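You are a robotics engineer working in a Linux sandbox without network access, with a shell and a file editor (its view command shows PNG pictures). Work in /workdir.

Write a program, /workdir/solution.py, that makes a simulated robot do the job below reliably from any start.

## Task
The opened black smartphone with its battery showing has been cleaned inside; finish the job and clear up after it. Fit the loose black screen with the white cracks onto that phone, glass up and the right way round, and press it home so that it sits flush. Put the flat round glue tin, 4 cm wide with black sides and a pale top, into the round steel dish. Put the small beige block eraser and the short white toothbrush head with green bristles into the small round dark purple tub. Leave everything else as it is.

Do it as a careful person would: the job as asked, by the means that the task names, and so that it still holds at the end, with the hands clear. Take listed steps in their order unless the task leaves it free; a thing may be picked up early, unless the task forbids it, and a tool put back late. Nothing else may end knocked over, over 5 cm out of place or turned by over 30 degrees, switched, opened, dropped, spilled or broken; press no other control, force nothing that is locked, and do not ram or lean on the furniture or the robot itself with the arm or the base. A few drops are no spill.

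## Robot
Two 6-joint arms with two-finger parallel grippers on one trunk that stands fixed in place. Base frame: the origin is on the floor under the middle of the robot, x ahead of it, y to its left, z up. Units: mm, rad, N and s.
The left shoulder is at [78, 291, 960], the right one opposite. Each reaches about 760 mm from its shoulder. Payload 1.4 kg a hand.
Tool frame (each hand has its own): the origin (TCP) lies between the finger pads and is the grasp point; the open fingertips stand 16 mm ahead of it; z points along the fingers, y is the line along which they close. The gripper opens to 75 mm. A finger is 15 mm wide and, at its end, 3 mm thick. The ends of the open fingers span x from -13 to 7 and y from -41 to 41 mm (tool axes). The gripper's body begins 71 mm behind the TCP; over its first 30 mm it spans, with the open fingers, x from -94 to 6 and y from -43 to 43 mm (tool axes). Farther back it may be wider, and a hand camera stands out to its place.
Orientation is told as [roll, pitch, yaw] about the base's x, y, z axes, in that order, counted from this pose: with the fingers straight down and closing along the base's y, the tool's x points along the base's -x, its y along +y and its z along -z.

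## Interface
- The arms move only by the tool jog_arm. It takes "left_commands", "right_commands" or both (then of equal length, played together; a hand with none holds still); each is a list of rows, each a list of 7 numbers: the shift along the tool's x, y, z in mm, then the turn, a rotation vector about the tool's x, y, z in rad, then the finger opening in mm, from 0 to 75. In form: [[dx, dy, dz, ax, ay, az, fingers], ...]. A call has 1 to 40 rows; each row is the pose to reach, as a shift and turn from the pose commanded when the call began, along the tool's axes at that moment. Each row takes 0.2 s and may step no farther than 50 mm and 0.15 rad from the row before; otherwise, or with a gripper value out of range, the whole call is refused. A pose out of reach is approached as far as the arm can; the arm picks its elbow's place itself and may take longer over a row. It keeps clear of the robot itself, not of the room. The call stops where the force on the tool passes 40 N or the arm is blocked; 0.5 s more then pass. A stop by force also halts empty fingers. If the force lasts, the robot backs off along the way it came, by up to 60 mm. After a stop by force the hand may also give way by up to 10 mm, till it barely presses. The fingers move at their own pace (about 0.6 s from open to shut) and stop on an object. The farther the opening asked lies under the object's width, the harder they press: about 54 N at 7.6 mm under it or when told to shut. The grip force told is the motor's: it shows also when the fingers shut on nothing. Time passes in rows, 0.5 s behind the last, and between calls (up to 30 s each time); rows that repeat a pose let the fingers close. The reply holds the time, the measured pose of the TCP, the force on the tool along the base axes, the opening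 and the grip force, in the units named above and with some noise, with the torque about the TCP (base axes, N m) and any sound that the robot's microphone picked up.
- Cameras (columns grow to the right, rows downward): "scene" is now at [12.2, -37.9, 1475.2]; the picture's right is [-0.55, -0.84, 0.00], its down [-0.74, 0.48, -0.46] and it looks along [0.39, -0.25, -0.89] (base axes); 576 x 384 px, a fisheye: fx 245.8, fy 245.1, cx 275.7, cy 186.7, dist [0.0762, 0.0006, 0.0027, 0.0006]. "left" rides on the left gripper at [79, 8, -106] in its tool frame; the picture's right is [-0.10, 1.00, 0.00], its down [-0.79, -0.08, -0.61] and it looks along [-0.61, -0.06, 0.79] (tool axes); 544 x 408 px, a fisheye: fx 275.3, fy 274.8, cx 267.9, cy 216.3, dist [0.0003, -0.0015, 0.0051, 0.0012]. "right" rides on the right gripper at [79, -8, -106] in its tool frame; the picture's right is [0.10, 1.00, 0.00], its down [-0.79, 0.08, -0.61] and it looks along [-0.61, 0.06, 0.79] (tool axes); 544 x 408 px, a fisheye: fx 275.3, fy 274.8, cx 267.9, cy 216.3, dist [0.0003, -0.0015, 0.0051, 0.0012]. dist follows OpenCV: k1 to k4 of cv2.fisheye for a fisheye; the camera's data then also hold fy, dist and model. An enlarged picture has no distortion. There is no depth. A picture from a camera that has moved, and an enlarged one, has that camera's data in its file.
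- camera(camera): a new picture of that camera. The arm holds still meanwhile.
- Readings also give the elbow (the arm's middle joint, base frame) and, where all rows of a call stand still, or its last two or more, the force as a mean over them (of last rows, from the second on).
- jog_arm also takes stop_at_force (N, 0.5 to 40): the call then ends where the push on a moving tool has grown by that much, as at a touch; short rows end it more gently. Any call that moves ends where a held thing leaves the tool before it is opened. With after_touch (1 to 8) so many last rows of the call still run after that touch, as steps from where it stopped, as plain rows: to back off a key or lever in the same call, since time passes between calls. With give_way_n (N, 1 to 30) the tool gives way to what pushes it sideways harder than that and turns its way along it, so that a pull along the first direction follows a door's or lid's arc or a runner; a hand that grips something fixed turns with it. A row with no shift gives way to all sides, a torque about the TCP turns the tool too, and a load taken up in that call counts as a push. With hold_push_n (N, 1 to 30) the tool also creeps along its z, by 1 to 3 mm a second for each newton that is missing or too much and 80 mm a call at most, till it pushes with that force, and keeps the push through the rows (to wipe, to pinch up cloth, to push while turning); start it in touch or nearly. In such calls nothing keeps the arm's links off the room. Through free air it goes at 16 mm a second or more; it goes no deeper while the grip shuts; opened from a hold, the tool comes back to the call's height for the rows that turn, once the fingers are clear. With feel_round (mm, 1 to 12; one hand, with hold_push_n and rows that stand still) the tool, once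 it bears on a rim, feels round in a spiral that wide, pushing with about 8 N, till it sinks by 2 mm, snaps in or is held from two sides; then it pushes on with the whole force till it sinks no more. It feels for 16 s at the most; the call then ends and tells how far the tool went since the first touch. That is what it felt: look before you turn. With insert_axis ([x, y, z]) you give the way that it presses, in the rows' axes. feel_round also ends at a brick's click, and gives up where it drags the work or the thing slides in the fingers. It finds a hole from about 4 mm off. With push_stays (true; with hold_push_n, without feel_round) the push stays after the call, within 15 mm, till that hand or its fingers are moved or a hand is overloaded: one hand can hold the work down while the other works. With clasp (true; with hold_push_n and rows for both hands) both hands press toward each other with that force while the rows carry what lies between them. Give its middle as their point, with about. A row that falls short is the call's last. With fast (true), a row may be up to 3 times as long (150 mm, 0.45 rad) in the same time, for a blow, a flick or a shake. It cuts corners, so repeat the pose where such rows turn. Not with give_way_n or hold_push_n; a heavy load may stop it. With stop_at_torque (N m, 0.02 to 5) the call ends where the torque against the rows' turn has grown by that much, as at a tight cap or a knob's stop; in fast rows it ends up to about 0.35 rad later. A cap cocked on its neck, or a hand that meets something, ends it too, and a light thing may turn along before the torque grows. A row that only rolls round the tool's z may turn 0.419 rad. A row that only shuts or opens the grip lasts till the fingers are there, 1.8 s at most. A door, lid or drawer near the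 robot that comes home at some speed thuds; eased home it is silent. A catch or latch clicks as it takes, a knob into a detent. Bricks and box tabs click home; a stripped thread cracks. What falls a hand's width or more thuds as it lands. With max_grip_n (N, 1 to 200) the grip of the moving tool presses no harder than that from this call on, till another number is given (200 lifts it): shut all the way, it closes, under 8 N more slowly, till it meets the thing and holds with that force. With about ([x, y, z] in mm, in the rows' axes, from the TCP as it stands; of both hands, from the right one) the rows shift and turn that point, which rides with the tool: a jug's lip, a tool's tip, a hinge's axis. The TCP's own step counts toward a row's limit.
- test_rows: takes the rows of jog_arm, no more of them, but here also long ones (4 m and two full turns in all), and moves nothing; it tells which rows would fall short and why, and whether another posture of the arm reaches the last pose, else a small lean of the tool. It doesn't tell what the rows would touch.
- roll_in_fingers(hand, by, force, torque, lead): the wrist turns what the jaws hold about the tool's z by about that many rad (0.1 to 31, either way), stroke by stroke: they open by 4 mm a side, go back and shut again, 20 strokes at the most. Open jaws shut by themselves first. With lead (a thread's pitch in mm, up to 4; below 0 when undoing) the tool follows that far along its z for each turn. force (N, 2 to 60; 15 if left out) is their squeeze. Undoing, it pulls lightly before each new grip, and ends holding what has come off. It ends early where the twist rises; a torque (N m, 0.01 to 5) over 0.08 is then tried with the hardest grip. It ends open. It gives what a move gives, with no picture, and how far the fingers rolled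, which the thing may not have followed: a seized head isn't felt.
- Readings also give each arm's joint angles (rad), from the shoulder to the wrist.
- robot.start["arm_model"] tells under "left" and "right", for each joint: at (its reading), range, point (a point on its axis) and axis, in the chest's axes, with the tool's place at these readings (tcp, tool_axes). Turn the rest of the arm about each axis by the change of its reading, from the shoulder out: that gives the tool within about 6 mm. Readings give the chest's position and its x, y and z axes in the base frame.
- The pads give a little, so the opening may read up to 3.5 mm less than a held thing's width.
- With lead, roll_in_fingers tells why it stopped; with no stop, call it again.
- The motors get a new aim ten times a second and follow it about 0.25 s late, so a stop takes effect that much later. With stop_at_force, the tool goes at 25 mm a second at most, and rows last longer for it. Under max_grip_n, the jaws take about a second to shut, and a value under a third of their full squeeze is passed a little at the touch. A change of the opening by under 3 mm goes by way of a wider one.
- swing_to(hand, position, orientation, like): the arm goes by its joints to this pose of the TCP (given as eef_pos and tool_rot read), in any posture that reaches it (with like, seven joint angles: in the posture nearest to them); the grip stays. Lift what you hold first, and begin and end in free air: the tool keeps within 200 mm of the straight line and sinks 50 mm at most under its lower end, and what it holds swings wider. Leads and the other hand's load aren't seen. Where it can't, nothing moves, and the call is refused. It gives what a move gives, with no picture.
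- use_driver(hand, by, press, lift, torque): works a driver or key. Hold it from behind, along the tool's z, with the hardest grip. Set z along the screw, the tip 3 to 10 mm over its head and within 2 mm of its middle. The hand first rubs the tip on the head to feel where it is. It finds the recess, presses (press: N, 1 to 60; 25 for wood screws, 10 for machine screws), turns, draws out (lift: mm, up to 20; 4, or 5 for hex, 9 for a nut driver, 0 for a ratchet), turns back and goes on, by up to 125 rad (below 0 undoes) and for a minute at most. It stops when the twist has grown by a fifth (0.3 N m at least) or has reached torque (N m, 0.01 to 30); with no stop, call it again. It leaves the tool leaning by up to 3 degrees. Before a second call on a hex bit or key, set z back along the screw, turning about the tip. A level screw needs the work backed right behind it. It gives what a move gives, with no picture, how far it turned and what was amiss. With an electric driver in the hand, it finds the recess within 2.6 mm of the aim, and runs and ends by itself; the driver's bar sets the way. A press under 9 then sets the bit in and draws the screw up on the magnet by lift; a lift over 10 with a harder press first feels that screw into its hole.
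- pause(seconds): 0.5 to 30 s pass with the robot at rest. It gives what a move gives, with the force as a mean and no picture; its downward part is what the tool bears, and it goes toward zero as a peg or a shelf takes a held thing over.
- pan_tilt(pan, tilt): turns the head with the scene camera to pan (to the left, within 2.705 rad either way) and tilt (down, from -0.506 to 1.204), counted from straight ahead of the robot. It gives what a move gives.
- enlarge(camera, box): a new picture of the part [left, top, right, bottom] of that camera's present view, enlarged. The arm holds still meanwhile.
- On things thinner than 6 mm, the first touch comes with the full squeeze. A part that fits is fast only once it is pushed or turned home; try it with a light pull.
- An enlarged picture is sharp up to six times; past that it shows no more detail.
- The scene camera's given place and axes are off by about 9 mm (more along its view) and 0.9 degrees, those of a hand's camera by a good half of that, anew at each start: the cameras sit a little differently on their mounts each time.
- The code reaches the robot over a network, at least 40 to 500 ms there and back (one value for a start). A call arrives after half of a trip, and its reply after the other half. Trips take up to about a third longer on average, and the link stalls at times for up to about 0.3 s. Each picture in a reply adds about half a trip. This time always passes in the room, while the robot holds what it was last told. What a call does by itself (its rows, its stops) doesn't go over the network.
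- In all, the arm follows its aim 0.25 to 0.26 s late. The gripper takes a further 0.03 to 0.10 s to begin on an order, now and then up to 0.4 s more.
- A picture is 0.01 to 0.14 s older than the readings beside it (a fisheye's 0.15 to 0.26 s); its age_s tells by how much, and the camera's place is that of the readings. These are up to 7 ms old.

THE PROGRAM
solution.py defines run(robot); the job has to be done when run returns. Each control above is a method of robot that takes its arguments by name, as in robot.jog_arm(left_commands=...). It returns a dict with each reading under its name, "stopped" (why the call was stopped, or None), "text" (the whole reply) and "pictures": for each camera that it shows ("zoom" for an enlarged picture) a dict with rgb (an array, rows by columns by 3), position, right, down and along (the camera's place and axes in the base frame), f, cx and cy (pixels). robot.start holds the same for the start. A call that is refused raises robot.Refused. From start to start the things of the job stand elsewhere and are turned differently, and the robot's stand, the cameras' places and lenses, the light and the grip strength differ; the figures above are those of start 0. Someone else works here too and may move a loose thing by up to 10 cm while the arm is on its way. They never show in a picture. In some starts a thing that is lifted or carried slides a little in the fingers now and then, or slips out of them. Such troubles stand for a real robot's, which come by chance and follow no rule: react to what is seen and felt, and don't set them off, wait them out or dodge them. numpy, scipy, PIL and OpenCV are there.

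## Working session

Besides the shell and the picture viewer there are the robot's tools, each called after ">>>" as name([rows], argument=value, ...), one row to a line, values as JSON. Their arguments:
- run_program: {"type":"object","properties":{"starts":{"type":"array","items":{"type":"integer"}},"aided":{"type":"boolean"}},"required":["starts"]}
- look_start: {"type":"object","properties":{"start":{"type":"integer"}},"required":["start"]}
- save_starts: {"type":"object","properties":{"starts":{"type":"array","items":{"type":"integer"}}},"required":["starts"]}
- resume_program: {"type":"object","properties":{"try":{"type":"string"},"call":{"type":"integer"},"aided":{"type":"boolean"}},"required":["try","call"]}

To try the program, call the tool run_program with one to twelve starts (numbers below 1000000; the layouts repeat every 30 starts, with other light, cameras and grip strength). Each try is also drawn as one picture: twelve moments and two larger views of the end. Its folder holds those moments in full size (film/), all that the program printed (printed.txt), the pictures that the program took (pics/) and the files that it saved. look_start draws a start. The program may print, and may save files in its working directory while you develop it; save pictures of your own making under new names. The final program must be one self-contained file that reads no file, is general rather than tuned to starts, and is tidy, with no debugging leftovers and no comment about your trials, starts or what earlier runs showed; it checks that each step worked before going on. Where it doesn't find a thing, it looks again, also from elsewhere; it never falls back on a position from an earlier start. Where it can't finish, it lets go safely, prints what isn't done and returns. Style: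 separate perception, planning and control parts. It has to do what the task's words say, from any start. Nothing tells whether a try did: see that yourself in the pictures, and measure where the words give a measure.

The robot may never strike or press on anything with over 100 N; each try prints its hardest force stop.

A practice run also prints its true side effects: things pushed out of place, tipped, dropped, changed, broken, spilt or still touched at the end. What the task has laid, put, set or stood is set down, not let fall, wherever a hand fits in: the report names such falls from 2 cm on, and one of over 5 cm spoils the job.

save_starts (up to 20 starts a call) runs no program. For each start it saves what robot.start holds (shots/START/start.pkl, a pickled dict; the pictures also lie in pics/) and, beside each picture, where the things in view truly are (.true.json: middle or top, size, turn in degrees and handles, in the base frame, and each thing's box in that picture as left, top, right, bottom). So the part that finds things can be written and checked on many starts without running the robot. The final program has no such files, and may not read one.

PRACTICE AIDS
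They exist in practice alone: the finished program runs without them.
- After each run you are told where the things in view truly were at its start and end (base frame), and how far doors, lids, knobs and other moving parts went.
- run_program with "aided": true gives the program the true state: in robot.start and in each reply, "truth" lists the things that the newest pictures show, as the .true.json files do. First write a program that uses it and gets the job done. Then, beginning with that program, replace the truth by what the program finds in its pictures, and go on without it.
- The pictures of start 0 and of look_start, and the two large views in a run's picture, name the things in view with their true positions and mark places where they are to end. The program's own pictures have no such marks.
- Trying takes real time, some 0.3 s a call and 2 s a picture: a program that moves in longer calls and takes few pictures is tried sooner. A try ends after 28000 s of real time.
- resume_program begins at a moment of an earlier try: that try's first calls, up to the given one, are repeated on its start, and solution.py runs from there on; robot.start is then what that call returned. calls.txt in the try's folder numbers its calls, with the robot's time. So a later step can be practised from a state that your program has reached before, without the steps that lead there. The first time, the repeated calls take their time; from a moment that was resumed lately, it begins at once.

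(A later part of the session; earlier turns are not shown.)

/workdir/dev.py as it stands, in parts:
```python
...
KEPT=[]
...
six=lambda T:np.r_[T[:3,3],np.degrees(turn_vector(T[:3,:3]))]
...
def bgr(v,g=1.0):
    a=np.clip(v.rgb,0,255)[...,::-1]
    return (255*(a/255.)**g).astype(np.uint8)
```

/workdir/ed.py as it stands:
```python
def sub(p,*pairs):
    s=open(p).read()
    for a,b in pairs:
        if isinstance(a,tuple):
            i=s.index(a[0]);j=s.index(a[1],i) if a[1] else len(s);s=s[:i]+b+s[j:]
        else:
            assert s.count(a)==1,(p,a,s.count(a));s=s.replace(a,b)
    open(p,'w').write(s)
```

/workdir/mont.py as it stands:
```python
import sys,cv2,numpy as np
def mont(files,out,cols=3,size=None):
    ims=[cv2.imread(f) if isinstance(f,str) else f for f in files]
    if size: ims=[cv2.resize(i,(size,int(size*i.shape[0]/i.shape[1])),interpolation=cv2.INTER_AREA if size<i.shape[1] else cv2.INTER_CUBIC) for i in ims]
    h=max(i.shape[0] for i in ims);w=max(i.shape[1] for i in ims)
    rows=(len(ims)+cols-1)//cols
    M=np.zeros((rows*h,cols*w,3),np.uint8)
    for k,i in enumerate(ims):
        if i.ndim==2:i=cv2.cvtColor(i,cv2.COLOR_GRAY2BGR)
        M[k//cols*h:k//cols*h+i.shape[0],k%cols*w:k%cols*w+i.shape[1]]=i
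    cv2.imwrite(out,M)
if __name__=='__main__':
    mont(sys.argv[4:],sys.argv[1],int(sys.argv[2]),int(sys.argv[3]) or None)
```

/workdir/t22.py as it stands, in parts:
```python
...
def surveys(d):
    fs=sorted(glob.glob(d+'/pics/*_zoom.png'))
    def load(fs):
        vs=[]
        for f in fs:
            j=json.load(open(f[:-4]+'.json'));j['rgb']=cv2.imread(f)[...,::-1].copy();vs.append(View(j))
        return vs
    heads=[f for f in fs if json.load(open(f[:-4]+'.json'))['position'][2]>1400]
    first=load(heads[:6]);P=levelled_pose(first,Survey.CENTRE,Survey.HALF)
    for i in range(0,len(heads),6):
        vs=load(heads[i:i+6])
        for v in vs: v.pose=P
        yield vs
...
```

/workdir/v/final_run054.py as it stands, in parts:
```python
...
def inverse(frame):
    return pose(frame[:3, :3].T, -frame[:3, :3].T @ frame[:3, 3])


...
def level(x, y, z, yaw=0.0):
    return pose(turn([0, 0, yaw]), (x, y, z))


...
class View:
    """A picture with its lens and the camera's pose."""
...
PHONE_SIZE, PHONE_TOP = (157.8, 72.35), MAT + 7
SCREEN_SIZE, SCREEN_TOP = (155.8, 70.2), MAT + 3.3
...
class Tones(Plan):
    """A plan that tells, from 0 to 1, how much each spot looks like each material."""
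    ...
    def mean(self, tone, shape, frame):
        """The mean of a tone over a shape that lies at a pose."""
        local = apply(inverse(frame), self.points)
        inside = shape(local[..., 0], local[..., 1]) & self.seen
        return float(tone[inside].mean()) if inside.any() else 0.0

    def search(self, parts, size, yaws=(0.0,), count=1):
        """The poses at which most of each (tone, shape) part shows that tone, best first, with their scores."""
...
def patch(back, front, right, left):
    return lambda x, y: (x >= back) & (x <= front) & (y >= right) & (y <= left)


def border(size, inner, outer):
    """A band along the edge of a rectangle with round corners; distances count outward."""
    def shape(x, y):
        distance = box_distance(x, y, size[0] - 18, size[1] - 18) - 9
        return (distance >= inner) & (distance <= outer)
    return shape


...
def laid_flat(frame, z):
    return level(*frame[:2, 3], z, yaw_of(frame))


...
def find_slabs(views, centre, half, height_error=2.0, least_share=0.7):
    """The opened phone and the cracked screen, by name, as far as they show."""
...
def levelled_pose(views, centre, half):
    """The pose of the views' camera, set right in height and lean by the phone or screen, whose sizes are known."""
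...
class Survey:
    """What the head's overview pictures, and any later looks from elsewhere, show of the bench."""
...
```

>>> run_program(starts=[119,120,121,122,123,124])

```text
start 119: the program ran to its end; ended at 304 s after 154 calls; force stops 0; side effects: none; picture: runs/058_start119/film.png
truly, at the start (base frame, mm): cracked phone middle [409.0, 6.0, 766.0], turned -93.0 degrees; UV glue tin middle [415.0, 145.0, 768.0], turned -90.0 degrees; screw dish top [608.0, 85.0, 784.0], turned -90.0 degrees; rubber eraser middle [531.0, -5.0, 773.0], turned -90.0 degrees; screw tub middle [340.0, 149.0, 780.0], turned -90.0 degrees; toothbrush head middle [473.0, 144.0, 769.0], turned -43.0 degrees; film tab middle [397.0, 236.0, 760.0], turned -90.0 degrees; backlight panel middle [426.0, 275.0, 761.0], turned -177.0 degrees; tape wad middle [341.0, 342.0, 761.0], turned -90.0 degrees; abrasive pad middle [358.0, -313.0, 767.0], turned -91.0 degrees; charging port flex middle [484.0, 166.0, 766.0], turned -118.0 degrees; back film middle [419.0, -296.0, 766.0], turned -90.0 degrees; data plug middle [341.0, -281.0, 768.0], turned 165.0 degrees; cracked screen middle [333.0, 10.0, 765.0], turned -92.0 degrees; dirty rag middle [502.0, -297.0, 771.0], its own corners [[417.0, -258.0, 774.0], [435.0, -362.0, 763.0], [595.0, -332.0, 769.0], [571.0, -227.0, 767.0]], 90% lying open; steel tweezers arm middle [413.0, -258.0, 767.0], turned to 3.0 degrees (shut 3.0, open 0.0)
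truly, at the end (base frame, mm): cracked phone middle [409.0, 6.0, 766.0], turned -93.0 degrees; UV glue tin middle [588.0, 87.0, 790.0], turned -156.0 degrees; screw dish top [608.0, 85.0, 784.0], turned -90.0 degrees; rubber eraser middle [336.0, 151.0, 773.0], turned -90.0 degrees; screw tub middle [340.0, 149.0, 780.0], turned -90.0 degrees; toothbrush head middle [341.0, 151.0, 787.0], turned -28.0 degrees; laminator lid middle [436.0, 502.0, 861.0], turned to -0.0 degrees (shut 0.0, open 100.0); data plug middle [341.0, -281.0, 768.0], turned 165.0 degrees; abrasive pad middle [358.0, -313.0, 767.0], turned -91.0 degrees; contact strip middle [338.0, 329.0, 760.0], turned -90.0 degrees; contact strip middle [344.0, 327.0, 760.0], turned -90.0 degrees; tape wad middle [341.0, 342.0, 761.0], turned -90.0 degrees; spray pump middle [635.0, 327.0, 924.0], slid to -0.0 (shut 0.0, open 6.0); glue crumb middle [347.0, -219.0, 764.0], turned -90.0 degrees; flux syringe plunger middle [387.0, -240.0, 766.0], slid to 0.0 (shut 0.0, open 19.0); steel tweezers arm middle [413.0, -258.0, 767.0], turned to 3.0 degrees (shut 3.0, open 0.0)
truly, parts that move: steel tweezers arm turns from 3 (shut) to 0 (open) degrees: 3 at the start, 3 to 3 on the way, 3 at the end; flux syringe plunger slides from 0 (shut) to 19 (open) mm: 0 at the start, 0 to 0 on the way, 0 at the end; laminator lid turns from 0 (shut) to 100 (open) degrees: -0 at the start, -0 to -0 on the way, -0 at the end; laminator power switch turns from -12 (shut) to 12 (open) degrees: -12 at the start, -12 to -12 on the way, -12 at the end; spray pump slides from 0 (shut) to 6 (open) mm: -0 at the start, -0 to -0 on the way, -0 at the end; laminator start button slides from 0 (shut) to 2 (open) mm: -0 at the start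, -0 to -0 on the way, -0 at the end; black tweezers arm turns from 3 (shut) to 0 (open) degrees: 3 at the start, 3 to 3 on the way, 3 at the end; glue syringe plunger slides from 0 (shut) to 19 (open) mm: 0 at the start, 0 to 0 on the way, 0 at the end
The job is done.

start 120: the program ran to its end; ended at 348 s after 149 calls; force stops 0; side effects: none; picture: runs/058_start120/film.png
truly, at the start (base frame, mm): cracked phone middle [459.0, -44.0, 766.0], turned -93.0 degrees; UV glue tin middle [465.0, 95.0, 768.0], turned -90.0 degrees; screw dish top [658.0, 35.0, 784.0], turned -90.0 degrees; rubber eraser middle [581.0, -55.0, 773.0], turned -90.0 degrees; screw tub middle [386.0, 94.0, 781.0], turned 5.0 degrees; toothbrush head middle [523.0, 94.0, 769.0], turned -43.0 degrees; tape wad middle [391.0, 292.0, 761.0], turned -90.0 degrees; cracked screen middle [383.0, -40.0, 765.0], turned -92.0 degrees; backlight panel middle [476.0, 225.0, 761.0], turned -177.0 degrees; abrasive pad middle [408.0, -363.0, 767.0], turned -91.0 degrees; data plug middle [391.0, -331.0, 768.0], turned 165.0 degrees; charging port flex middle [534.0, 116.0, 766.0], turned -118.0 degrees; phone battery middle [458.0, -54.0, 766.0], turned -93.0 degrees; glue crumb middle [397.0, -269.0, 764.0], turned -90.0 degrees; back film middle [469.0, -346.0, 766.0], turned -90.0 degrees; flux syringe plunger middle [437.0, -290.0, 766.0], slid to 0.0 (shut 0.0, open 19.0)
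truly, at the end (base frame, mm): cracked phone middle [459.0, -44.0, 766.0], turned -93.0 degrees; UV glue tin middle [634.0, 40.0, 790.0], turned -156.0 degrees; screw dish top [658.0, 35.0, 784.0], turned -90.0 degrees; rubber eraser middle [390.0, 97.0, 773.0], turned -65.0 degrees; screw tub middle [386.0, 94.0, 781.0], turned 5.0 degrees; toothbrush head middle [382.0, 94.0, 784.0], turned -39.0 degrees; laminator lid middle [486.0, 452.0, 861.0], turned to -0.0 degrees (shut 0.0, open 100.0); tape wad middle [391.0, 292.0, 761.0], turned -90.0 degrees; contact strip middle [388.0, 279.0, 760.0], turned -90.0 degrees; contact strip middle [394.0, 277.0, 760.0], turned -90.0 degrees; data plug middle [391.0, -331.0, 768.0], turned 165.0 degrees; glue crumb middle [397.0, -269.0, 764.0], turned -90.0 degrees; abrasive pad middle [408.0, -363.0, 767.0], turned -91.0 degrees; vacuum laminator middle [485.0, 452.0, 806.0], turned -90.0 degrees; flux syringe plunger middle [437.0, -290.0, 766.0], slid to 0.0 (shut 0.0, open 19.0); steel spatula middle [408.0, -204.0, 765.0], turned 54.0 degrees
truly, parts that move: flux syringe plunger slides from 0 (shut) to 19 (open) mm: 0 at the start, 0 to 0 on the way, 0 at the end; steel tweezers arm turns from 3 (shut) to 0 (open) degrees: 3 at the start, 3 to 3 on the way, 3 at the end; laminator power switch turns from -12 (shut) to 12 (open) degrees: -12 at the start, -12 to -12 on the way, -12 at the end; laminator lid turns from 0 (shut) to 100 (open) degrees: -0 at the start, -0 to -0 on the way, -0 at the end; laminator start button slides from 0 (shut) to 2 (open) mm: -0 at the start, -0 to -0 on the way, -0 at the end; black tweezers arm turns from 3 (shut) to 0 (open) degrees: 3 at the start, 3 to 3 on the way, 3 at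 the end; glue syringe plunger slides from 0 (shut) to 19 (open) mm: 0 at the start, 0 to 0 on the way, 0 at the end
The job is done.

start 121: the program ran to its end; ended at 387 s after 177 calls; force stops 0; side effects: none; picture: runs/058_start121/film.png
truly, at the start (base frame, mm): cracked phone middle [459.0, -44.0, 766.0], turned -93.0 degrees; UV glue tin middle [465.0, 95.0, 768.0], turned -90.0 degrees; screw dish top [658.0, 35.0, 784.0], turned -90.0 degrees; rubber eraser middle [581.0, -55.0, 773.0], turned -90.0 degrees; screw tub middle [396.0, 93.0, 780.0], turned -3.0 degrees; toothbrush head middle [523.0, 94.0, 769.0], turned -43.0 degrees; cracked screen middle [383.0, -40.0, 765.0], turned -92.0 degrees; steel spatula middle [408.0, -204.0, 765.0], turned 54.0 degrees; tape wad middle [391.0, 292.0, 761.0], turned -90.0 degrees; phone battery middle [458.0, -54.0, 766.0], turned -93.0 degrees; black tweezers arm middle [446.0, -199.0, 767.0], turned to 3.0 degrees (shut 3.0, open 0.0); black tweezers middle [453.0, -195.0, 764.0], turned 29.0 degrees; backlight panel middle [476.0, 225.0, 761.0], turned -177.0 degrees; laminator power switch middle [347.0, 425.0, 809.0], turned to -12.0 degrees (shut -12.0, open 12.0); glue syringe middle [499.0, -189.0, 766.0], turned -150.0 degrees; charging port flex middle [534.0, 116.0, 766.0], turned -118.0 degrees
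truly, at the end (base frame, mm): cracked phone middle [460.0, -44.0, 766.0], turned -93.0 degrees; UV glue tin middle [640.0, 42.0, 790.0], turned -111.0 degrees; screw dish top [658.0, 35.0, 784.0], turned -90.0 degrees; rubber eraser middle [396.0, 92.0, 773.0], turned -65.0 degrees; screw tub middle [396.0, 93.0, 780.0], turned -3.0 degrees; toothbrush head middle [395.0, 100.0, 783.0], turned -45.0 degrees; laminator lid middle [486.0, 452.0, 861.0], turned to -0.0 degrees (shut 0.0, open 100.0); data plug middle [391.0, -331.0, 768.0], turned 165.0 degrees; glue crumb middle [397.0, -269.0, 764.0], turned -90.0 degrees; abrasive pad middle [408.0, -363.0, 767.0], turned -91.0 degrees; flux syringe plunger middle [437.0, -290.0, 766.0], slid to 0.0 (shut 0.0, open 19.0); steel spatula middle [408.0, -204.0, 765.0], turned 54.0 degrees; tape wad middle [391.0, 292.0, 761.0], turned -90.0 degrees; contact strip middle [388.0, 279.0, 760.0], turned -90.0 degrees; contact strip middle [394.0, 277.0, 760.0], turned -90.0 degrees; steel tweezers arm middle [463.0, -308.0, 767.0], turned to 3.0 degrees (shut 3.0, open 0.0)
truly, parts that move: black tweezers arm turns from 3 (shut) to 0 (open) degrees: 3 at the start, 3 to 3 on the way, 3 at the end; laminator power switch turns from -12 (shut) to 12 (open) degrees: -12 at the start, -12 to -12 on the way, -12 at the end; laminator lid turns from 0 (shut) to 100 (open) degrees: -0 at the start, -0 to -0 on the way, -0 at the end; laminator start button slides from 0 (shut) to 2 (open) mm: -0 at the start, -0 to -0 on the way, -0 at the end; steel tweezers arm turns from 3 (shut) to 0 (open) degrees: 3 at the start, 3 to 3 on the way, 3 at the end; flux syringe plunger slides from 0 (shut) to 19 (open) mm: 0 at the start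, 0 to 0 on the way, 0 at the end; glue syringe plunger slides from 0 (shut) to 19 (open) mm: 0 at the start, 0 to 0 on the way, 0 at the end
Starting over: the brush has moved
The job is done.

start 122: the program ran to its end; ended at 363 s after 163 calls; force stops 0; side effects: none; picture: runs/058_start122/film.png
truly, at the start (base frame, mm): cracked phone middle [409.0, -44.0, 766.0], turned -93.0 degrees; UV glue tin middle [415.0, 95.0, 768.0], turned -90.0 degrees; screw dish top [608.0, 35.0, 784.0], turned -90.0 degrees; rubber eraser middle [531.0, -55.0, 773.0], turned -90.0 degrees; screw tub middle [339.0, 86.0, 780.0], turned -176.0 degrees; toothbrush head middle [473.0, 94.0, 769.0], turned -43.0 degrees; cracked screen middle [333.0, -40.0, 765.0], turned -92.0 degrees; steel spatula middle [358.0, -204.0, 765.0], turned 54.0 degrees; black tweezers arm middle [396.0, -199.0, 767.0], turned to 3.0 degrees (shut 3.0, open 0.0); phone battery middle [408.0, -54.0, 766.0], turned -93.0 degrees; black tweezers middle [403.0, -195.0, 764.0], turned 29.0 degrees; glue syringe plunger middle [417.0, -208.0, 766.0], slid to 0.0 (shut 0.0, open 19.0); tape wad middle [341.0, 292.0, 761.0], turned -90.0 degrees; glue syringe middle [449.0, -189.0, 766.0], turned -150.0 degrees; glue crumb middle [347.0, -269.0, 764.0], turned -90.0 degrees; backlight panel middle [426.0, 225.0, 761.0], turned -177.0 degrees
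truly, at the end (base frame, mm): cracked phone middle [410.0, -44.0, 766.0], turned -93.0 degrees; UV glue tin middle [586.0, 20.0, 790.0], turned -107.0 degrees; screw dish top [608.0, 35.0, 784.0], turned -90.0 degrees; rubber eraser middle [335.0, 78.0, 772.0], turned -55.0 degrees; screw tub middle [339.0, 86.0, 780.0], turned -176.0 degrees; toothbrush head middle [343.0, 93.0, 781.0], turned -42.0 degrees; laminator lid middle [436.0, 452.0, 861.0], turned to -0.0 degrees (shut 0.0, open 100.0); data plug middle [341.0, -331.0, 768.0], turned 165.0 degrees; glue crumb middle [347.0, -269.0, 764.0], turned -90.0 degrees; abrasive pad middle [358.0, -363.0, 767.0], turned -91.0 degrees; flux syringe plunger middle [387.0, -290.0, 766.0], slid to 0.0 (shut 0.0, open 19.0); steel tweezers arm middle [413.0, -308.0, 767.0], turned to 3.0 degrees (shut 3.0, open 0.0); steel spatula middle [358.0, -204.0, 765.0], turned 54.0 degrees; tape wad middle [341.0, 292.0, 761.0], turned -90.0 degrees; flux syringe middle [424.0, -279.0, 766.0], turned -164.0 degrees; steel tweezers middle [419.0, -306.0, 764.0], turned 16.0 degrees
truly, parts that move: black tweezers arm turns from 3 (shut) to 0 (open) degrees: 3 at the start, 3 to 3 on the way, 3 at the end; glue syringe plunger slides from 0 (shut) to 19 (open) mm: 0 at the start, 0 to 0 on the way, 0 at the end; flux syringe plunger slides from 0 (shut) to 19 (open) mm: 0 at the start, 0 to 0 on the way, 0 at the end; laminator lid turns from 0 (shut) to 100 (open) degrees: -0 at the start, -0 to -0 on the way, -0 at the end; laminator power switch turns from -12 (shut) to 12 (open) degrees: -12 at the start, -12 to -12 on the way, -12 at the end; laminator start button slides from 0 (shut) to 2 (open) mm: -0 at the start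, -0 to -0 on the way, -0 at the end; steel tweezers arm turns from 3 (shut) to 0 (open) degrees: 3 at the start, 3 to 3 on the way, 3 at the end; spray pump slides from 0 (shut) to 6 (open) mm: -0 at the start, -0 to -0 on the way, -0 at the end
Starting over: stopped in row 12 (left hand): the held thing left the tool; the commanded pose is now the measured one
The job is done.

start 123: the program ran to its end; ended at 425 s after 212 calls; force stops 0; side effects: none; picture: runs/058_start123/film.png
truly, at the start (base frame, mm): cracked phone middle [459.0, -44.0, 766.0], turned -93.0 degrees; UV glue tin middle [465.0, 95.0, 768.0], turned -90.0 degrees; screw dish top [658.0, 35.0, 784.0], turned -90.0 degrees; screw tub middle [384.0, 88.0, 781.0], turned -78.0 degrees; toothbrush head middle [523.0, 94.0, 769.0], turned -43.0 degrees; abrasive pad middle [408.0, -363.0, 767.0], turned -91.0 degrees; data plug middle [391.0, -331.0, 768.0], turned 165.0 degrees; tape wad middle [391.0, 292.0, 761.0], turned -90.0 degrees; backlight panel middle [476.0, 225.0, 761.0], turned -177.0 degrees; laminator power switch middle [347.0, 425.0, 809.0], turned to -12.0 degrees (shut -12.0, open 12.0); back film middle [469.0, -346.0, 766.0], turned -90.0 degrees; flux syringe plunger middle [437.0, -290.0, 766.0], slid to 0.0 (shut 0.0, open 19.0); cracked screen middle [383.0, -40.0, 765.0], turned -92.0 degrees; steel tweezers arm middle [463.0, -308.0, 767.0], turned to 3.0 degrees (shut 3.0, open 0.0); steel tweezers middle [469.0, -306.0, 764.0], turned 16.0 degrees; charging port flex middle [534.0, 116.0, 766.0], turned -118.0 degrees
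truly, at the end (base frame, mm): cracked phone middle [460.0, -44.0, 766.0], turned -93.0 degrees; UV glue tin middle [639.0, 45.0, 790.0], turned -157.0 degrees; screw dish top [658.0, 35.0, 784.0], turned -90.0 degrees; rubber eraser middle [384.0, 85.0, 773.0], turned -64.0 degrees; screw tub middle [382.0, 85.0, 781.0], turned -77.0 degrees; toothbrush head middle [384.0, 86.0, 784.0], turned -32.0 degrees; laminator lid middle [486.0, 452.0, 861.0], turned to -0.0 degrees (shut 0.0, open 100.0); data plug middle [391.0, -331.0, 768.0], turned 165.0 degrees; glue crumb middle [397.0, -269.0, 764.0], turned -90.0 degrees; abrasive pad middle [408.0, -363.0, 767.0], turned -91.0 degrees; flux syringe plunger middle [437.0, -290.0, 766.0], slid to 0.0 (shut 0.0, open 19.0); tape wad middle [391.0, 292.0, 761.0], turned -90.0 degrees; contact strip middle [388.0, 279.0, 760.0], turned -90.0 degrees; contact strip middle [394.0, 277.0, 760.0], turned -90.0 degrees; steel spatula middle [408.0, -204.0, 765.0], turned 54.0 degrees; steel tweezers arm middle [463.0, -308.0, 767.0], turned to 3.0 degrees (shut 3.0, open 0.0)
truly, parts that move: laminator power switch turns from -12 (shut) to 12 (open) degrees: -12 at the start, -12 to -12 on the way, -12 at the end; flux syringe plunger slides from 0 (shut) to 19 (open) mm: 0 at the start, 0 to 0 on the way, 0 at the end; steel tweezers arm turns from 3 (shut) to 0 (open) degrees: 3 at the start, 3 to 3 on the way, 3 at the end; black tweezers arm turns from 3 (shut) to 0 (open) degrees: 3 at the start, 3 to 3 on the way, 3 at the end; laminator lid turns from 0 (shut) to 100 (open) degrees: -0 at the start, -0 to -0 on the way, -0 at the end; laminator start button slides from 0 (shut) to 2 (open) mm: -0 at the start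, -0 to -0 on the way, -0 at the end; glue syringe plunger slides from 0 (shut) to 19 (open) mm: 0 at the start, 0 to 0 on the way, 0 at the end
Starting over: the brush has moved
Starting over: stopped in row 16 (left hand): the held thing left the tool; the commanded pose is now the measured one
Starting over: stopped in row 9 (left hand): the held thing left the tool; the commanded pose is now the measured one
The job is done.

start 124: the program ran to its end; ended at 288 s after 147 calls; force stops 0; side effects: none; picture: runs/058_start124/film.png
truly, at the start (base frame, mm): cracked phone middle [459.0, -94.0, 766.0], turned -93.0 degrees; UV glue tin middle [465.0, 45.0, 768.0], turned -90.0 degrees; screw dish top [658.0, -15.0, 784.0], turned -90.0 degrees; screw tub middle [383.0, 35.0, 780.0], turned -91.0 degrees; toothbrush head middle [523.0, 44.0, 769.0], turned -43.0 degrees; tape wad middle [391.0, 242.0, 761.0], turned -90.0 degrees; data plug middle [391.0, -380.0, 768.0], turned 165.0 degrees; abrasive pad middle [408.0, -413.0, 767.0], turned -91.0 degrees; backlight panel middle [476.0, 175.0, 761.0], turned -177.0 degrees; glue crumb middle [397.0, -319.0, 764.0], turned -90.0 degrees; laminator power switch middle [347.0, 375.0, 809.0], turned to -12.0 degrees (shut -12.0, open 12.0); flux syringe plunger middle [437.0, -340.0, 766.0], slid to 0.0 (shut 0.0, open 19.0); charging port flex middle [534.0, 66.0, 766.0], turned -118.0 degrees; back film middle [469.0, -396.0, 766.0], turned -90.0 degrees; cracked screen middle [383.0, -90.0, 765.0], turned -92.0 degrees; steel tweezers arm middle [463.0, -358.0, 767.0], turned to 3.0 degrees (shut 3.0, open 0.0)
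truly, at the end (base frame, mm): cracked phone middle [459.0, -94.0, 766.0], turned -93.0 degrees; UV glue tin middle [640.0, -25.0, 790.0], turned -104.0 degrees; screw dish top [658.0, -15.0, 784.0], turned -90.0 degrees; rubber eraser middle [384.0, 37.0, 772.0], turned -47.0 degrees; screw tub middle [383.0, 35.0, 780.0], turned -91.0 degrees; toothbrush head middle [380.0, 39.0, 783.0], turned -51.0 degrees; laminator lid middle [486.0, 402.0, 861.0], turned to -0.0 degrees (shut 0.0, open 100.0); vacuum laminator middle [485.0, 402.0, 806.0], turned -90.0 degrees; glue crumb middle [397.0, -319.0, 764.0], turned -90.0 degrees; tape wad middle [391.0, 242.0, 761.0], turned -90.0 degrees; data plug middle [391.0, -380.0, 768.0], turned 165.0 degrees; contact strip middle [388.0, 229.0, 760.0], turned -90.0 degrees; steel spatula middle [408.0, -254.0, 765.0], turned 54.0 degrees; contact strip middle [393.0, 227.0, 760.0], turned -90.0 degrees; flux syringe plunger middle [437.0, -340.0, 766.0], slid to 0.0 (shut 0.0, open 19.0); abrasive pad middle [408.0, -413.0, 767.0], turned -91.0 degrees
truly, parts that move: laminator power switch turns from -12 (shut) to 12 (open) degrees: -12 at the start, -12 to -12 on the way, -12 at the end; flux syringe plunger slides from 0 (shut) to 19 (open) mm: 0 at the start, 0 to 0 on the way, 0 at the end; steel tweezers arm turns from 3 (shut) to 0 (open) degrees: 3 at the start, 3 to 3 on the way, 3 at the end; black tweezers arm turns from 3 (shut) to 0 (open) degrees: 3 at the start, 3 to 3 on the way, 3 at the end; laminator lid turns from 0 (shut) to 100 (open) degrees: -0 at the start, -0 to -0 on the way, -0 at the end; laminator start button slides from 0 (shut) to 2 (open) mm: -0 at the start, -0 to -0 on the way, -0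 at the end; three key slides from 0 (shut) to 1 (open) mm: -0 at the start, -0 to -0 on the way, -0 at the end; six key slides from 0 (shut) to 1 (open) mm: -0 at the start, -0 to -0 on the way, -0 at the end
The job is done.
```

```bash
cd /workdir && python3 endcheck.py 056 057 058; cmp solution.py v/final_run054.py
```

```text
Traceback (most recent call last):
  File "/workdir/endcheck.py", line 14, in <module>
    ph=find_slabs(first,Survey.CENTRE,Survey.HALF,12)['phone']
       ~~~~~~~~~~~~~~~~~~~~~~~~~~~~~~~~~~~~~~~~~~~~~~^^^^^^^^^
KeyError: 'phone'
```

View /workdir/v/m.png

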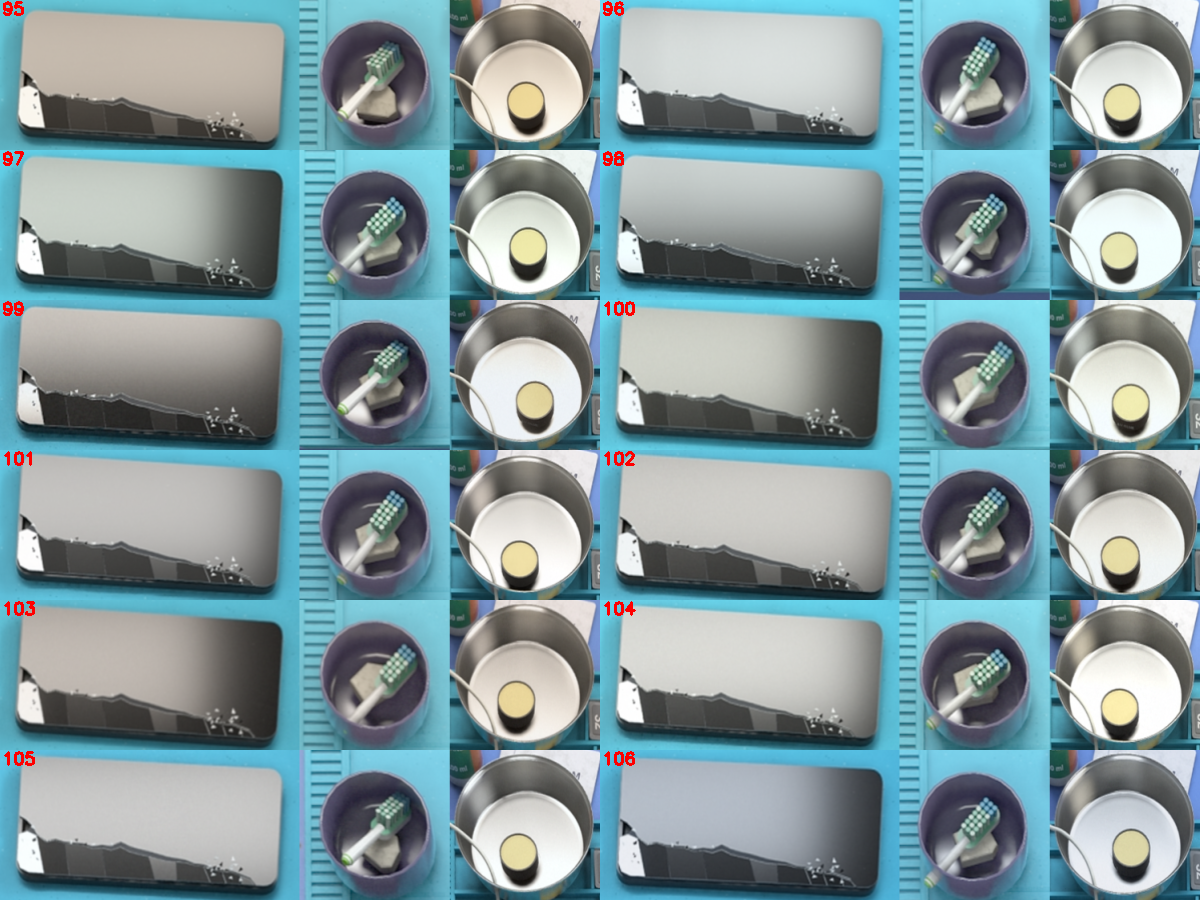

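```bash
cd /workdir && python3 - <<'E'
from ed import sub
sub('endcheck.py',
("""    ph=find_slabs(first,Survey.CENTRE,Survey.HALF,12)['phone']
    P=laid_flat(ph,PHONE_TOP)@inverse(ph)@first[0].pose
    for v in first+last: v.pose=P
    ph=laid_flat(ph,PHONE_TOP)
""","""    P=levelled_pose(first,Survey.CENTRE,Survey.HALF)
    for v in first+last: v.pose=P
    ph=laid_flat(find_slabs(first,Survey.CENTRE,Survey.HALF)['phone'],PHONE_TOP)
"""))
E
rm v/m.png; python3 endcheck.py 056 057 058; grep -c 'snap' runs/05[4-8]_start*/calls.txt | head -3; ls runs/058_start124 runs/058_start124/film
```

```text
runs/054_start100/calls.txt:0
runs/054_start95/calls.txt:0
runs/054_start96/calls.txt:0
runs/058_start124:
calls.txt
film
film.png
pics
printed.txt
solution.py

runs/058_start124/film:
00_0s.png
01_22s.png
02_43s.png
03_66s.png
04_85s.png
05_99s.png
06_118s.png
07_138s.png
08_178s.png
09_218s.png
10_257s.png
11_288s.pngTraceback (most recent call last):
  File "/workdir/endcheck.py", line 16, in <module>
    ph=laid_flat(find_slabs(first,Survey.CENTRE,Survey.HALF)['phone'],PHONE_TOP)
                 ~~~~~~~~~~~~~~~~~~~~~~~~~~~~~~~~~~~~~~~~~~~^^^^^^^^^
KeyError: 'phone'
```

View /workdir/v/m.png

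```text
The path /workdir/v/m.png does not exist. Please provide a valid path.
```

```bash
cd /workdir && cat > t34.py <<'E'
import json
from dev import *
def SAY(*a): pass
for d in sorted(glob.glob('/workdir/runs/05[678]_start*'),key=lambda d:int(d.split('start')[1])):
    fs=sorted(glob.glob(d+'/pics/*_zoom.png'))
    heads=[f for f in fs if json.load(open(f[:-4]+'.json'))['position'][2]>1400]
    vs=[]
    for f in heads[:6]:
        j=json.load(open(f[:-4]+'.json'));j['rgb']=cv2.imread(f)[...,::-1].copy();vs.append(View(j))
    P=levelled_pose(vs,Survey.CENTRE,Survey.HALF)
    for v in vs: v.pose=P
    del KEPT[:]
    s=find_slabs(vs,Survey.CENTRE,Survey.HALF)
    print(d.split('start')[1],len(heads),heads[0][-12:-9],[(k[1],round(k[2],2),round(k[3],2)) for k in KEPT])
E
python3 t34.py
```

```text
107 30 019 [('phone', 0.81, 1.0), ('screen', 0.79, 1.0)]
108 36 019 [('screen', 0.78, 0.99), ('phone', 0.74, 1.0)]
109 36 019 [('screen', 0.82, 0.99), ('phone', 0.79, 1.0)]
110 36 019 [('screen', 0.85, 0.99), ('phone', 0.71, 1.0)]
111 36 018 [('phone', 0.83, 1.0), ('screen', 0.79, 0.97)]
112 42 019 [('screen', 0.78, 0.98), ('phone', 0.78, 1.0)]
113 30 019 [('phone', 0.83, 1.0), ('screen', 0.78, 0.99)]
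114 30 019 [('screen', 0.82, 0.86), ('phone', 0.76, 1.0)]
115 48 018 [('screen', 0.8, 0.98)]
116 30 018 [('screen', 0.87, 0.97), ('phone', 0.76, 1.0)]
117 36 019 [('phone', 0.8, 1.0), ('screen', 0.78, 0.97)]
118 42 019 [('screen', 0.79, 0.97), ('phone', 0.76, 1.0)]
119 30 018 [('phone', 0.84, 1.0), ('screen', 0.81, 0.98)]
120 30 019 [('phone', 0.79, 1.0), ('screen', 0.77, 0.97)]
121 36 019 [('screen', 0.83, 0.97), ('phone', 0.78, 1.0)]
122 36 019 [('screen', 0.83, 0.98), ('phone', 0.76, 1.0)]
123 48 018 [('screen', 0.79, 0.98), ('phone', 0.79, 1.0)]
124 30 018 [('screen', 0.85, 0.99), ('phone', 0.74, 1.0)]
```

```bash
cd /workdir && cat > t35.py <<'E'
import json
from dev import *
def SAY(*a): pass
d='/workdir/runs/057_start115'
fs=sorted(glob.glob(d+'/pics/*_zoom.png'))
heads=[f for f in fs if json.load(open(f[:-4]+'.json'))['position'][2]>1400]
vs=[]
for f in heads[:6]:
    j=json.load(open(f[:-4]+'.json'));j['rgb']=cv2.imread(f)[...,::-1].copy();vs.append(View(j))
P=levelled_pose(vs,Survey.CENTRE,Survey.HALF)
for v in vs: v.pose=P
tones = Tones(vs, Survey.CENTRE,Survey.HALF, PHONE_TOP - 2, 1.5)
parts = [(1 - tones.bench, border(SCREEN_SIZE, -4, 0)), (1 - tones.bench, border(SCREEN_SIZE, -40, -4)),(tones.bench, border(SCREEN_SIZE, 1, 5))]
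for frame, score in tones.search(parts, 92, np.radians(np.arange(0, 180, 3)), 5):
    t = Tones(vs, frame[:3, 3], 90, frame[2, 3], 0.6);fl=frame@level(0,0,0,np.pi)
    print(six(frame)[[0,1,5]],round(score,2),'bench %.2f'%t.mean(t.bench, border(SCREEN_SIZE, -5, -2), frame),'busy',[round(t.mean(t.busy, patch(-62, 62, 6, 28), f),2) for f in (frame, fl)],'orange',[round(t.mean(t.orange, patch(-75, -50, -32, 32), f),3) for f in (frame, fl)])
t=Tones(vs,(390,6),(110,100),768,0.5)
cv2.imwrite('v/m.png',np.hstack([bgr(t)]+[cv2.cvtColor((255*x).astype(np.uint8),cv2.COLOR_GRAY2BGR) for x in (t.busy,t.orange)]))
E
python3 t35.py
```

```text
[335.  -13.5  87. ] 0.8 bench 0.02 busy [0.39, 0.0] orange [0.0, 0.0]
[413.  -19.5  87. ] 0.76 bench 0.00 busy [0.48, 0.54] orange [0.018, 0.0]
[375.5  25.5   0. ] 0.51 bench 0.16 busy [0.28, 0.44] orange [0.0, 0.0]
[ 719.  -241.5   90. ] 0.49 bench 0.00 busy [0.25, 0.15] orange [0.0, 0.0]
[377.  -55.5   0. ] 0.47 bench 0.18 busy [0.32, 0.32] orange [0.0, 0.0]
```

View /workdir/v/m.png

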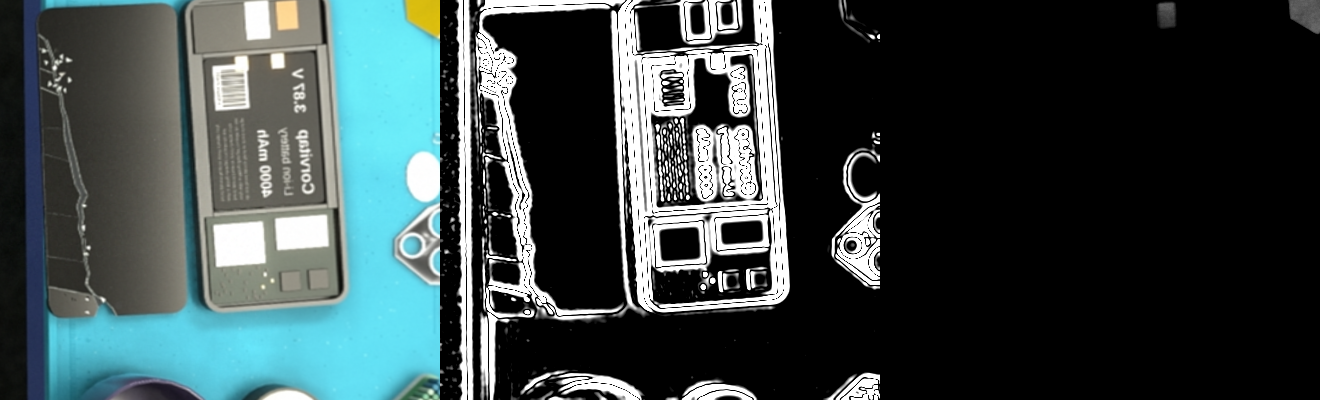

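```bash
cd /workdir && cmp solution.py v/final_run054.py && echo same && cat endcheck.py && grep -n "def slab_kind" -A40 parts/p4_find.py
```

```text
same
import sys,json,re
from dev import *
def SAY(*a): pass
rows=[]
for d in sorted(sum([glob.glob('/workdir/runs/%s*'%a if '_' in a else '/workdir/runs/%s_start*'%a) for a in sys.argv[1:]],[]),key=lambda d:int(d.split('start')[1])):
    fs=sorted(glob.glob(d+'/pics/*_zoom.png'))
    def load(fs):
        vs=[]
        for f in fs:
            j=json.load(open(f[:-4]+'.json'));j['rgb']=cv2.imread(f)[...,::-1].copy();vs.append(View(j))
        return vs
    heads=[f for f in fs if json.load(open(f[:-4]+'.json'))['position'][2]>1400]
    first,last=load(heads[:6]),load(heads[-6:])
    P=levelled_pose(first,Survey.CENTRE,Survey.HALF)
    for v in first+last: v.pose=P
    ph=laid_flat(find_slabs(first,Survey.CENTRE,Survey.HALF)['phone'],PHONE_TOP)
    tub=find('tub',first,Survey.CENTRE,Survey.HALF);dish=find('dish',first,Survey.CENTRE,Survey.HALF)
    ims=[]
    for F,half,g in ((ph,(45,90),0.6),(tub,(45,45),0.6*.999),(dish,(81,81),1.08)):
        p=Plan(last,F[:3,3],half,F[2,3],g*0.8)
        im=np.clip(p.rgb,0,255)[...,::-1];im=(255*(im/255)**(0.6 if F is tub else .85)).astype(np.uint8)
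        im=np.ascontiguousarray(im.transpose(1,0,2)[::-1,::-1]);im=cv2.resize(im,(int(im.shape[1]*150/im.shape[0]),150),interpolation=cv2.INTER_AREA);ims.append(im)
    r=np.hstack(ims);r=cv2.resize(r,(600,150));cv2.putText(r,d.split('start')[1],(2,14),0,.55,(0,0,255),2);rows.append(r)
if len(rows)%2: rows.append(rows[0]*0)
cv2.imwrite('v/m.png',np.vstack([np.hstack(rows[i:i+2]) for i in range(0,len(rows),2)]))
123:def slab_kind(views, frame):
124-    """Tells the opened phone from the cracked screen, and turns the pose so that x points to its top end."""
125-    tones = Tones(views, frame[:3, 3], 90, frame[2, 3], 0.6)
126-    if tones.mean(tones.bench, border(SCREEN_SIZE, -5, -2), frame) > 0.22:
127-        return None, frame
128-    flipped = frame @ level(0, 0, 0, np.pi)
129-    left, right = (tones.mean(tones.busy, patch(-62, 62, 6, 28), f) for f in (frame, flipped))
130-    if min(left, right) > 0.3:
131-        low, high = (tones.mean(tones.orange, patch(-75, -50, -32, 32), f) for f in (frame, flipped))
132-        return "phone" if max(low, high) > 0.02 else None, frame if low > high else flipped
133-    cracked = max(left, right) > max(0.1, 6 * min(left, right))
134-    return "screen" if cracked else None, frame if left > right else flipped
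135-
136-
137-def far_sides(outline, frame, views):
138-    """The part of a phone's outline whose side wall is turned away from the cameras."""
139-    eye = apply(inverse(frame), views[0].pose[:3, 3])
140-    return outline.where(outline.outward @ eye < 0.25 * eye[2])
141-
142-
143-def find_slabs(views, centre, half, height_error=2.0, least_share=0.7):
144-    """The opened phone and the cracked screen, by name, as far as they show."""
145-    tones = Tones(views, centre, half, PHONE_TOP - 2, 1.5)
146-    parts = [(1 - tones.bench, border(SCREEN_SIZE, -4, 0)), (1 - tones.bench, border(SCREEN_SIZE, -40, -4)),
147-             (tones.bench, border(SCREEN_SIZE, 1, 5))]
148-    found = {}
149-    for frame, score in tones.search(parts, 92, np.radians(np.arange(0, 180, 3)), 5):
150-        kind, frame = slab_kind(views, frame)
151-        if kind is None or kind in found or score < 0.35:
152-            continue
153-        outline = far_sides(PHONE_OUTLINE if kind == "phone" else SCREEN_OUTLINE, frame, views)
154-        frame, share = fit_outline([(view, outline) for view in views], frame,
155-                                   np.array([5, 5, height_error, 0.004, 0.004, 0.05]), (6, 3, 1.5, 1.5), cyanness)
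156-        KEEP('slab', kind, score, share)  #dbg
157-        if share > least_share:
158-            found[kind] = frame
159-    return found
160-
161-
162-def levelled_pose(views, centre, half):
163-    """The pose of the views' camera, set right in height and lean by the phone or screen, whose sizes are known."""
```

```bash
cd /workdir && cat dev.py | head -40; grep -n "orange" parts/*.py
```

```text
import glob,pickle,sys,time
KEPT=[]
def KEEP(*a): KEPT.append(a)
def SAY(*a): print(*a)
for _f in sorted(glob.glob('/workdir/parts/p[0-9]*.py')): exec(compile(open(_f).read(),_f,'exec'))
from mont import mont
np.set_printoptions(precision=3,suppress=True,linewidth=200)
rpy=lambda r:Rotation.from_euler('xyz',r).as_matrix()@DOWN
tool=lambda r,h:pose(rpy(r[h+'_tool_rot']),r[h+'_eef_pos'])
six=lambda T:np.r_[T[:3,3],np.degrees(turn_vector(T[:3,:3]))]
def draw(view,pts,im=None,col=(0,0,255),k=1):
    if im is None: im=cv2.resize(view.rgb[...,::-1].copy(),None,fx=k,fy=k,interpolation=cv2.INTER_CUBIC)
    for u,v in view.project(pts):
        if abs(u)<5000 and abs(v)<5000: cv2.circle(im,(int(((u+.5)*k-.5)*16),int(((v+.5)*k-.5)*16)),10,col,-1,cv2.LINE_AA,4)
    return im
def calib(log,h):
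    vs=[]
    for hh,r,z in log['fing']:
        if hh==h:
            v=View(z);v.pose=vs[0][0].pose if vs else inverse(tool(r,h))@v.pose
            if r[h+'_width']>30: vs.append((v,finger_outline(r[h+'_width'])))
    F,sh=fit_outline(vs,np.eye(4),np.array([5,5,5,.007,.007,.007]),(12,7,3,1.5,.8),brightness)
    return inverse(F)@vs[0][0].pose,sh
def box_outline(frame,eye,L,W,H,c):
    o=Outline.rectangle(L,W,c);e=apply(inverse(frame),eye)
    o.points[np.sum((e-o.points)*o.outward,1)>0,2]=-H
    return o
def _back(a):
    if isinstance(a,dict) and '_view' in a:
        v=View.__new__(View);v.__dict__.update(a['_view']);return v
    if isinstance(a,list): return [_back(x) for x in a]
    if isinstance(a,dict): return {k:_back(x) for k,x in a.items()}
    return a
def getlog(run):
    L,J=pickle.load(open((glob.glob('/workdir/runs/%s/log.pkl'%run)+glob.glob('/workdir/runs/%s*/log.pkl'%run))[0],'rb'));return _back(L),J
def bgr(v,g=1.0):
    a=np.clip(v.rgb,0,255)[...,::-1]
    return (255*(a/255.)**g).astype(np.uint8)
parts/p4_find.py:54:        self.orange = ramp(red - blue, 0.25, 0.4) * ramp(red - green, 0.08, 0.18)
parts/p4_find.py:131:        low, high = (tones.mean(tones.orange, patch(-75, -50, -32, 32), f) for f in (frame, flipped))
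```

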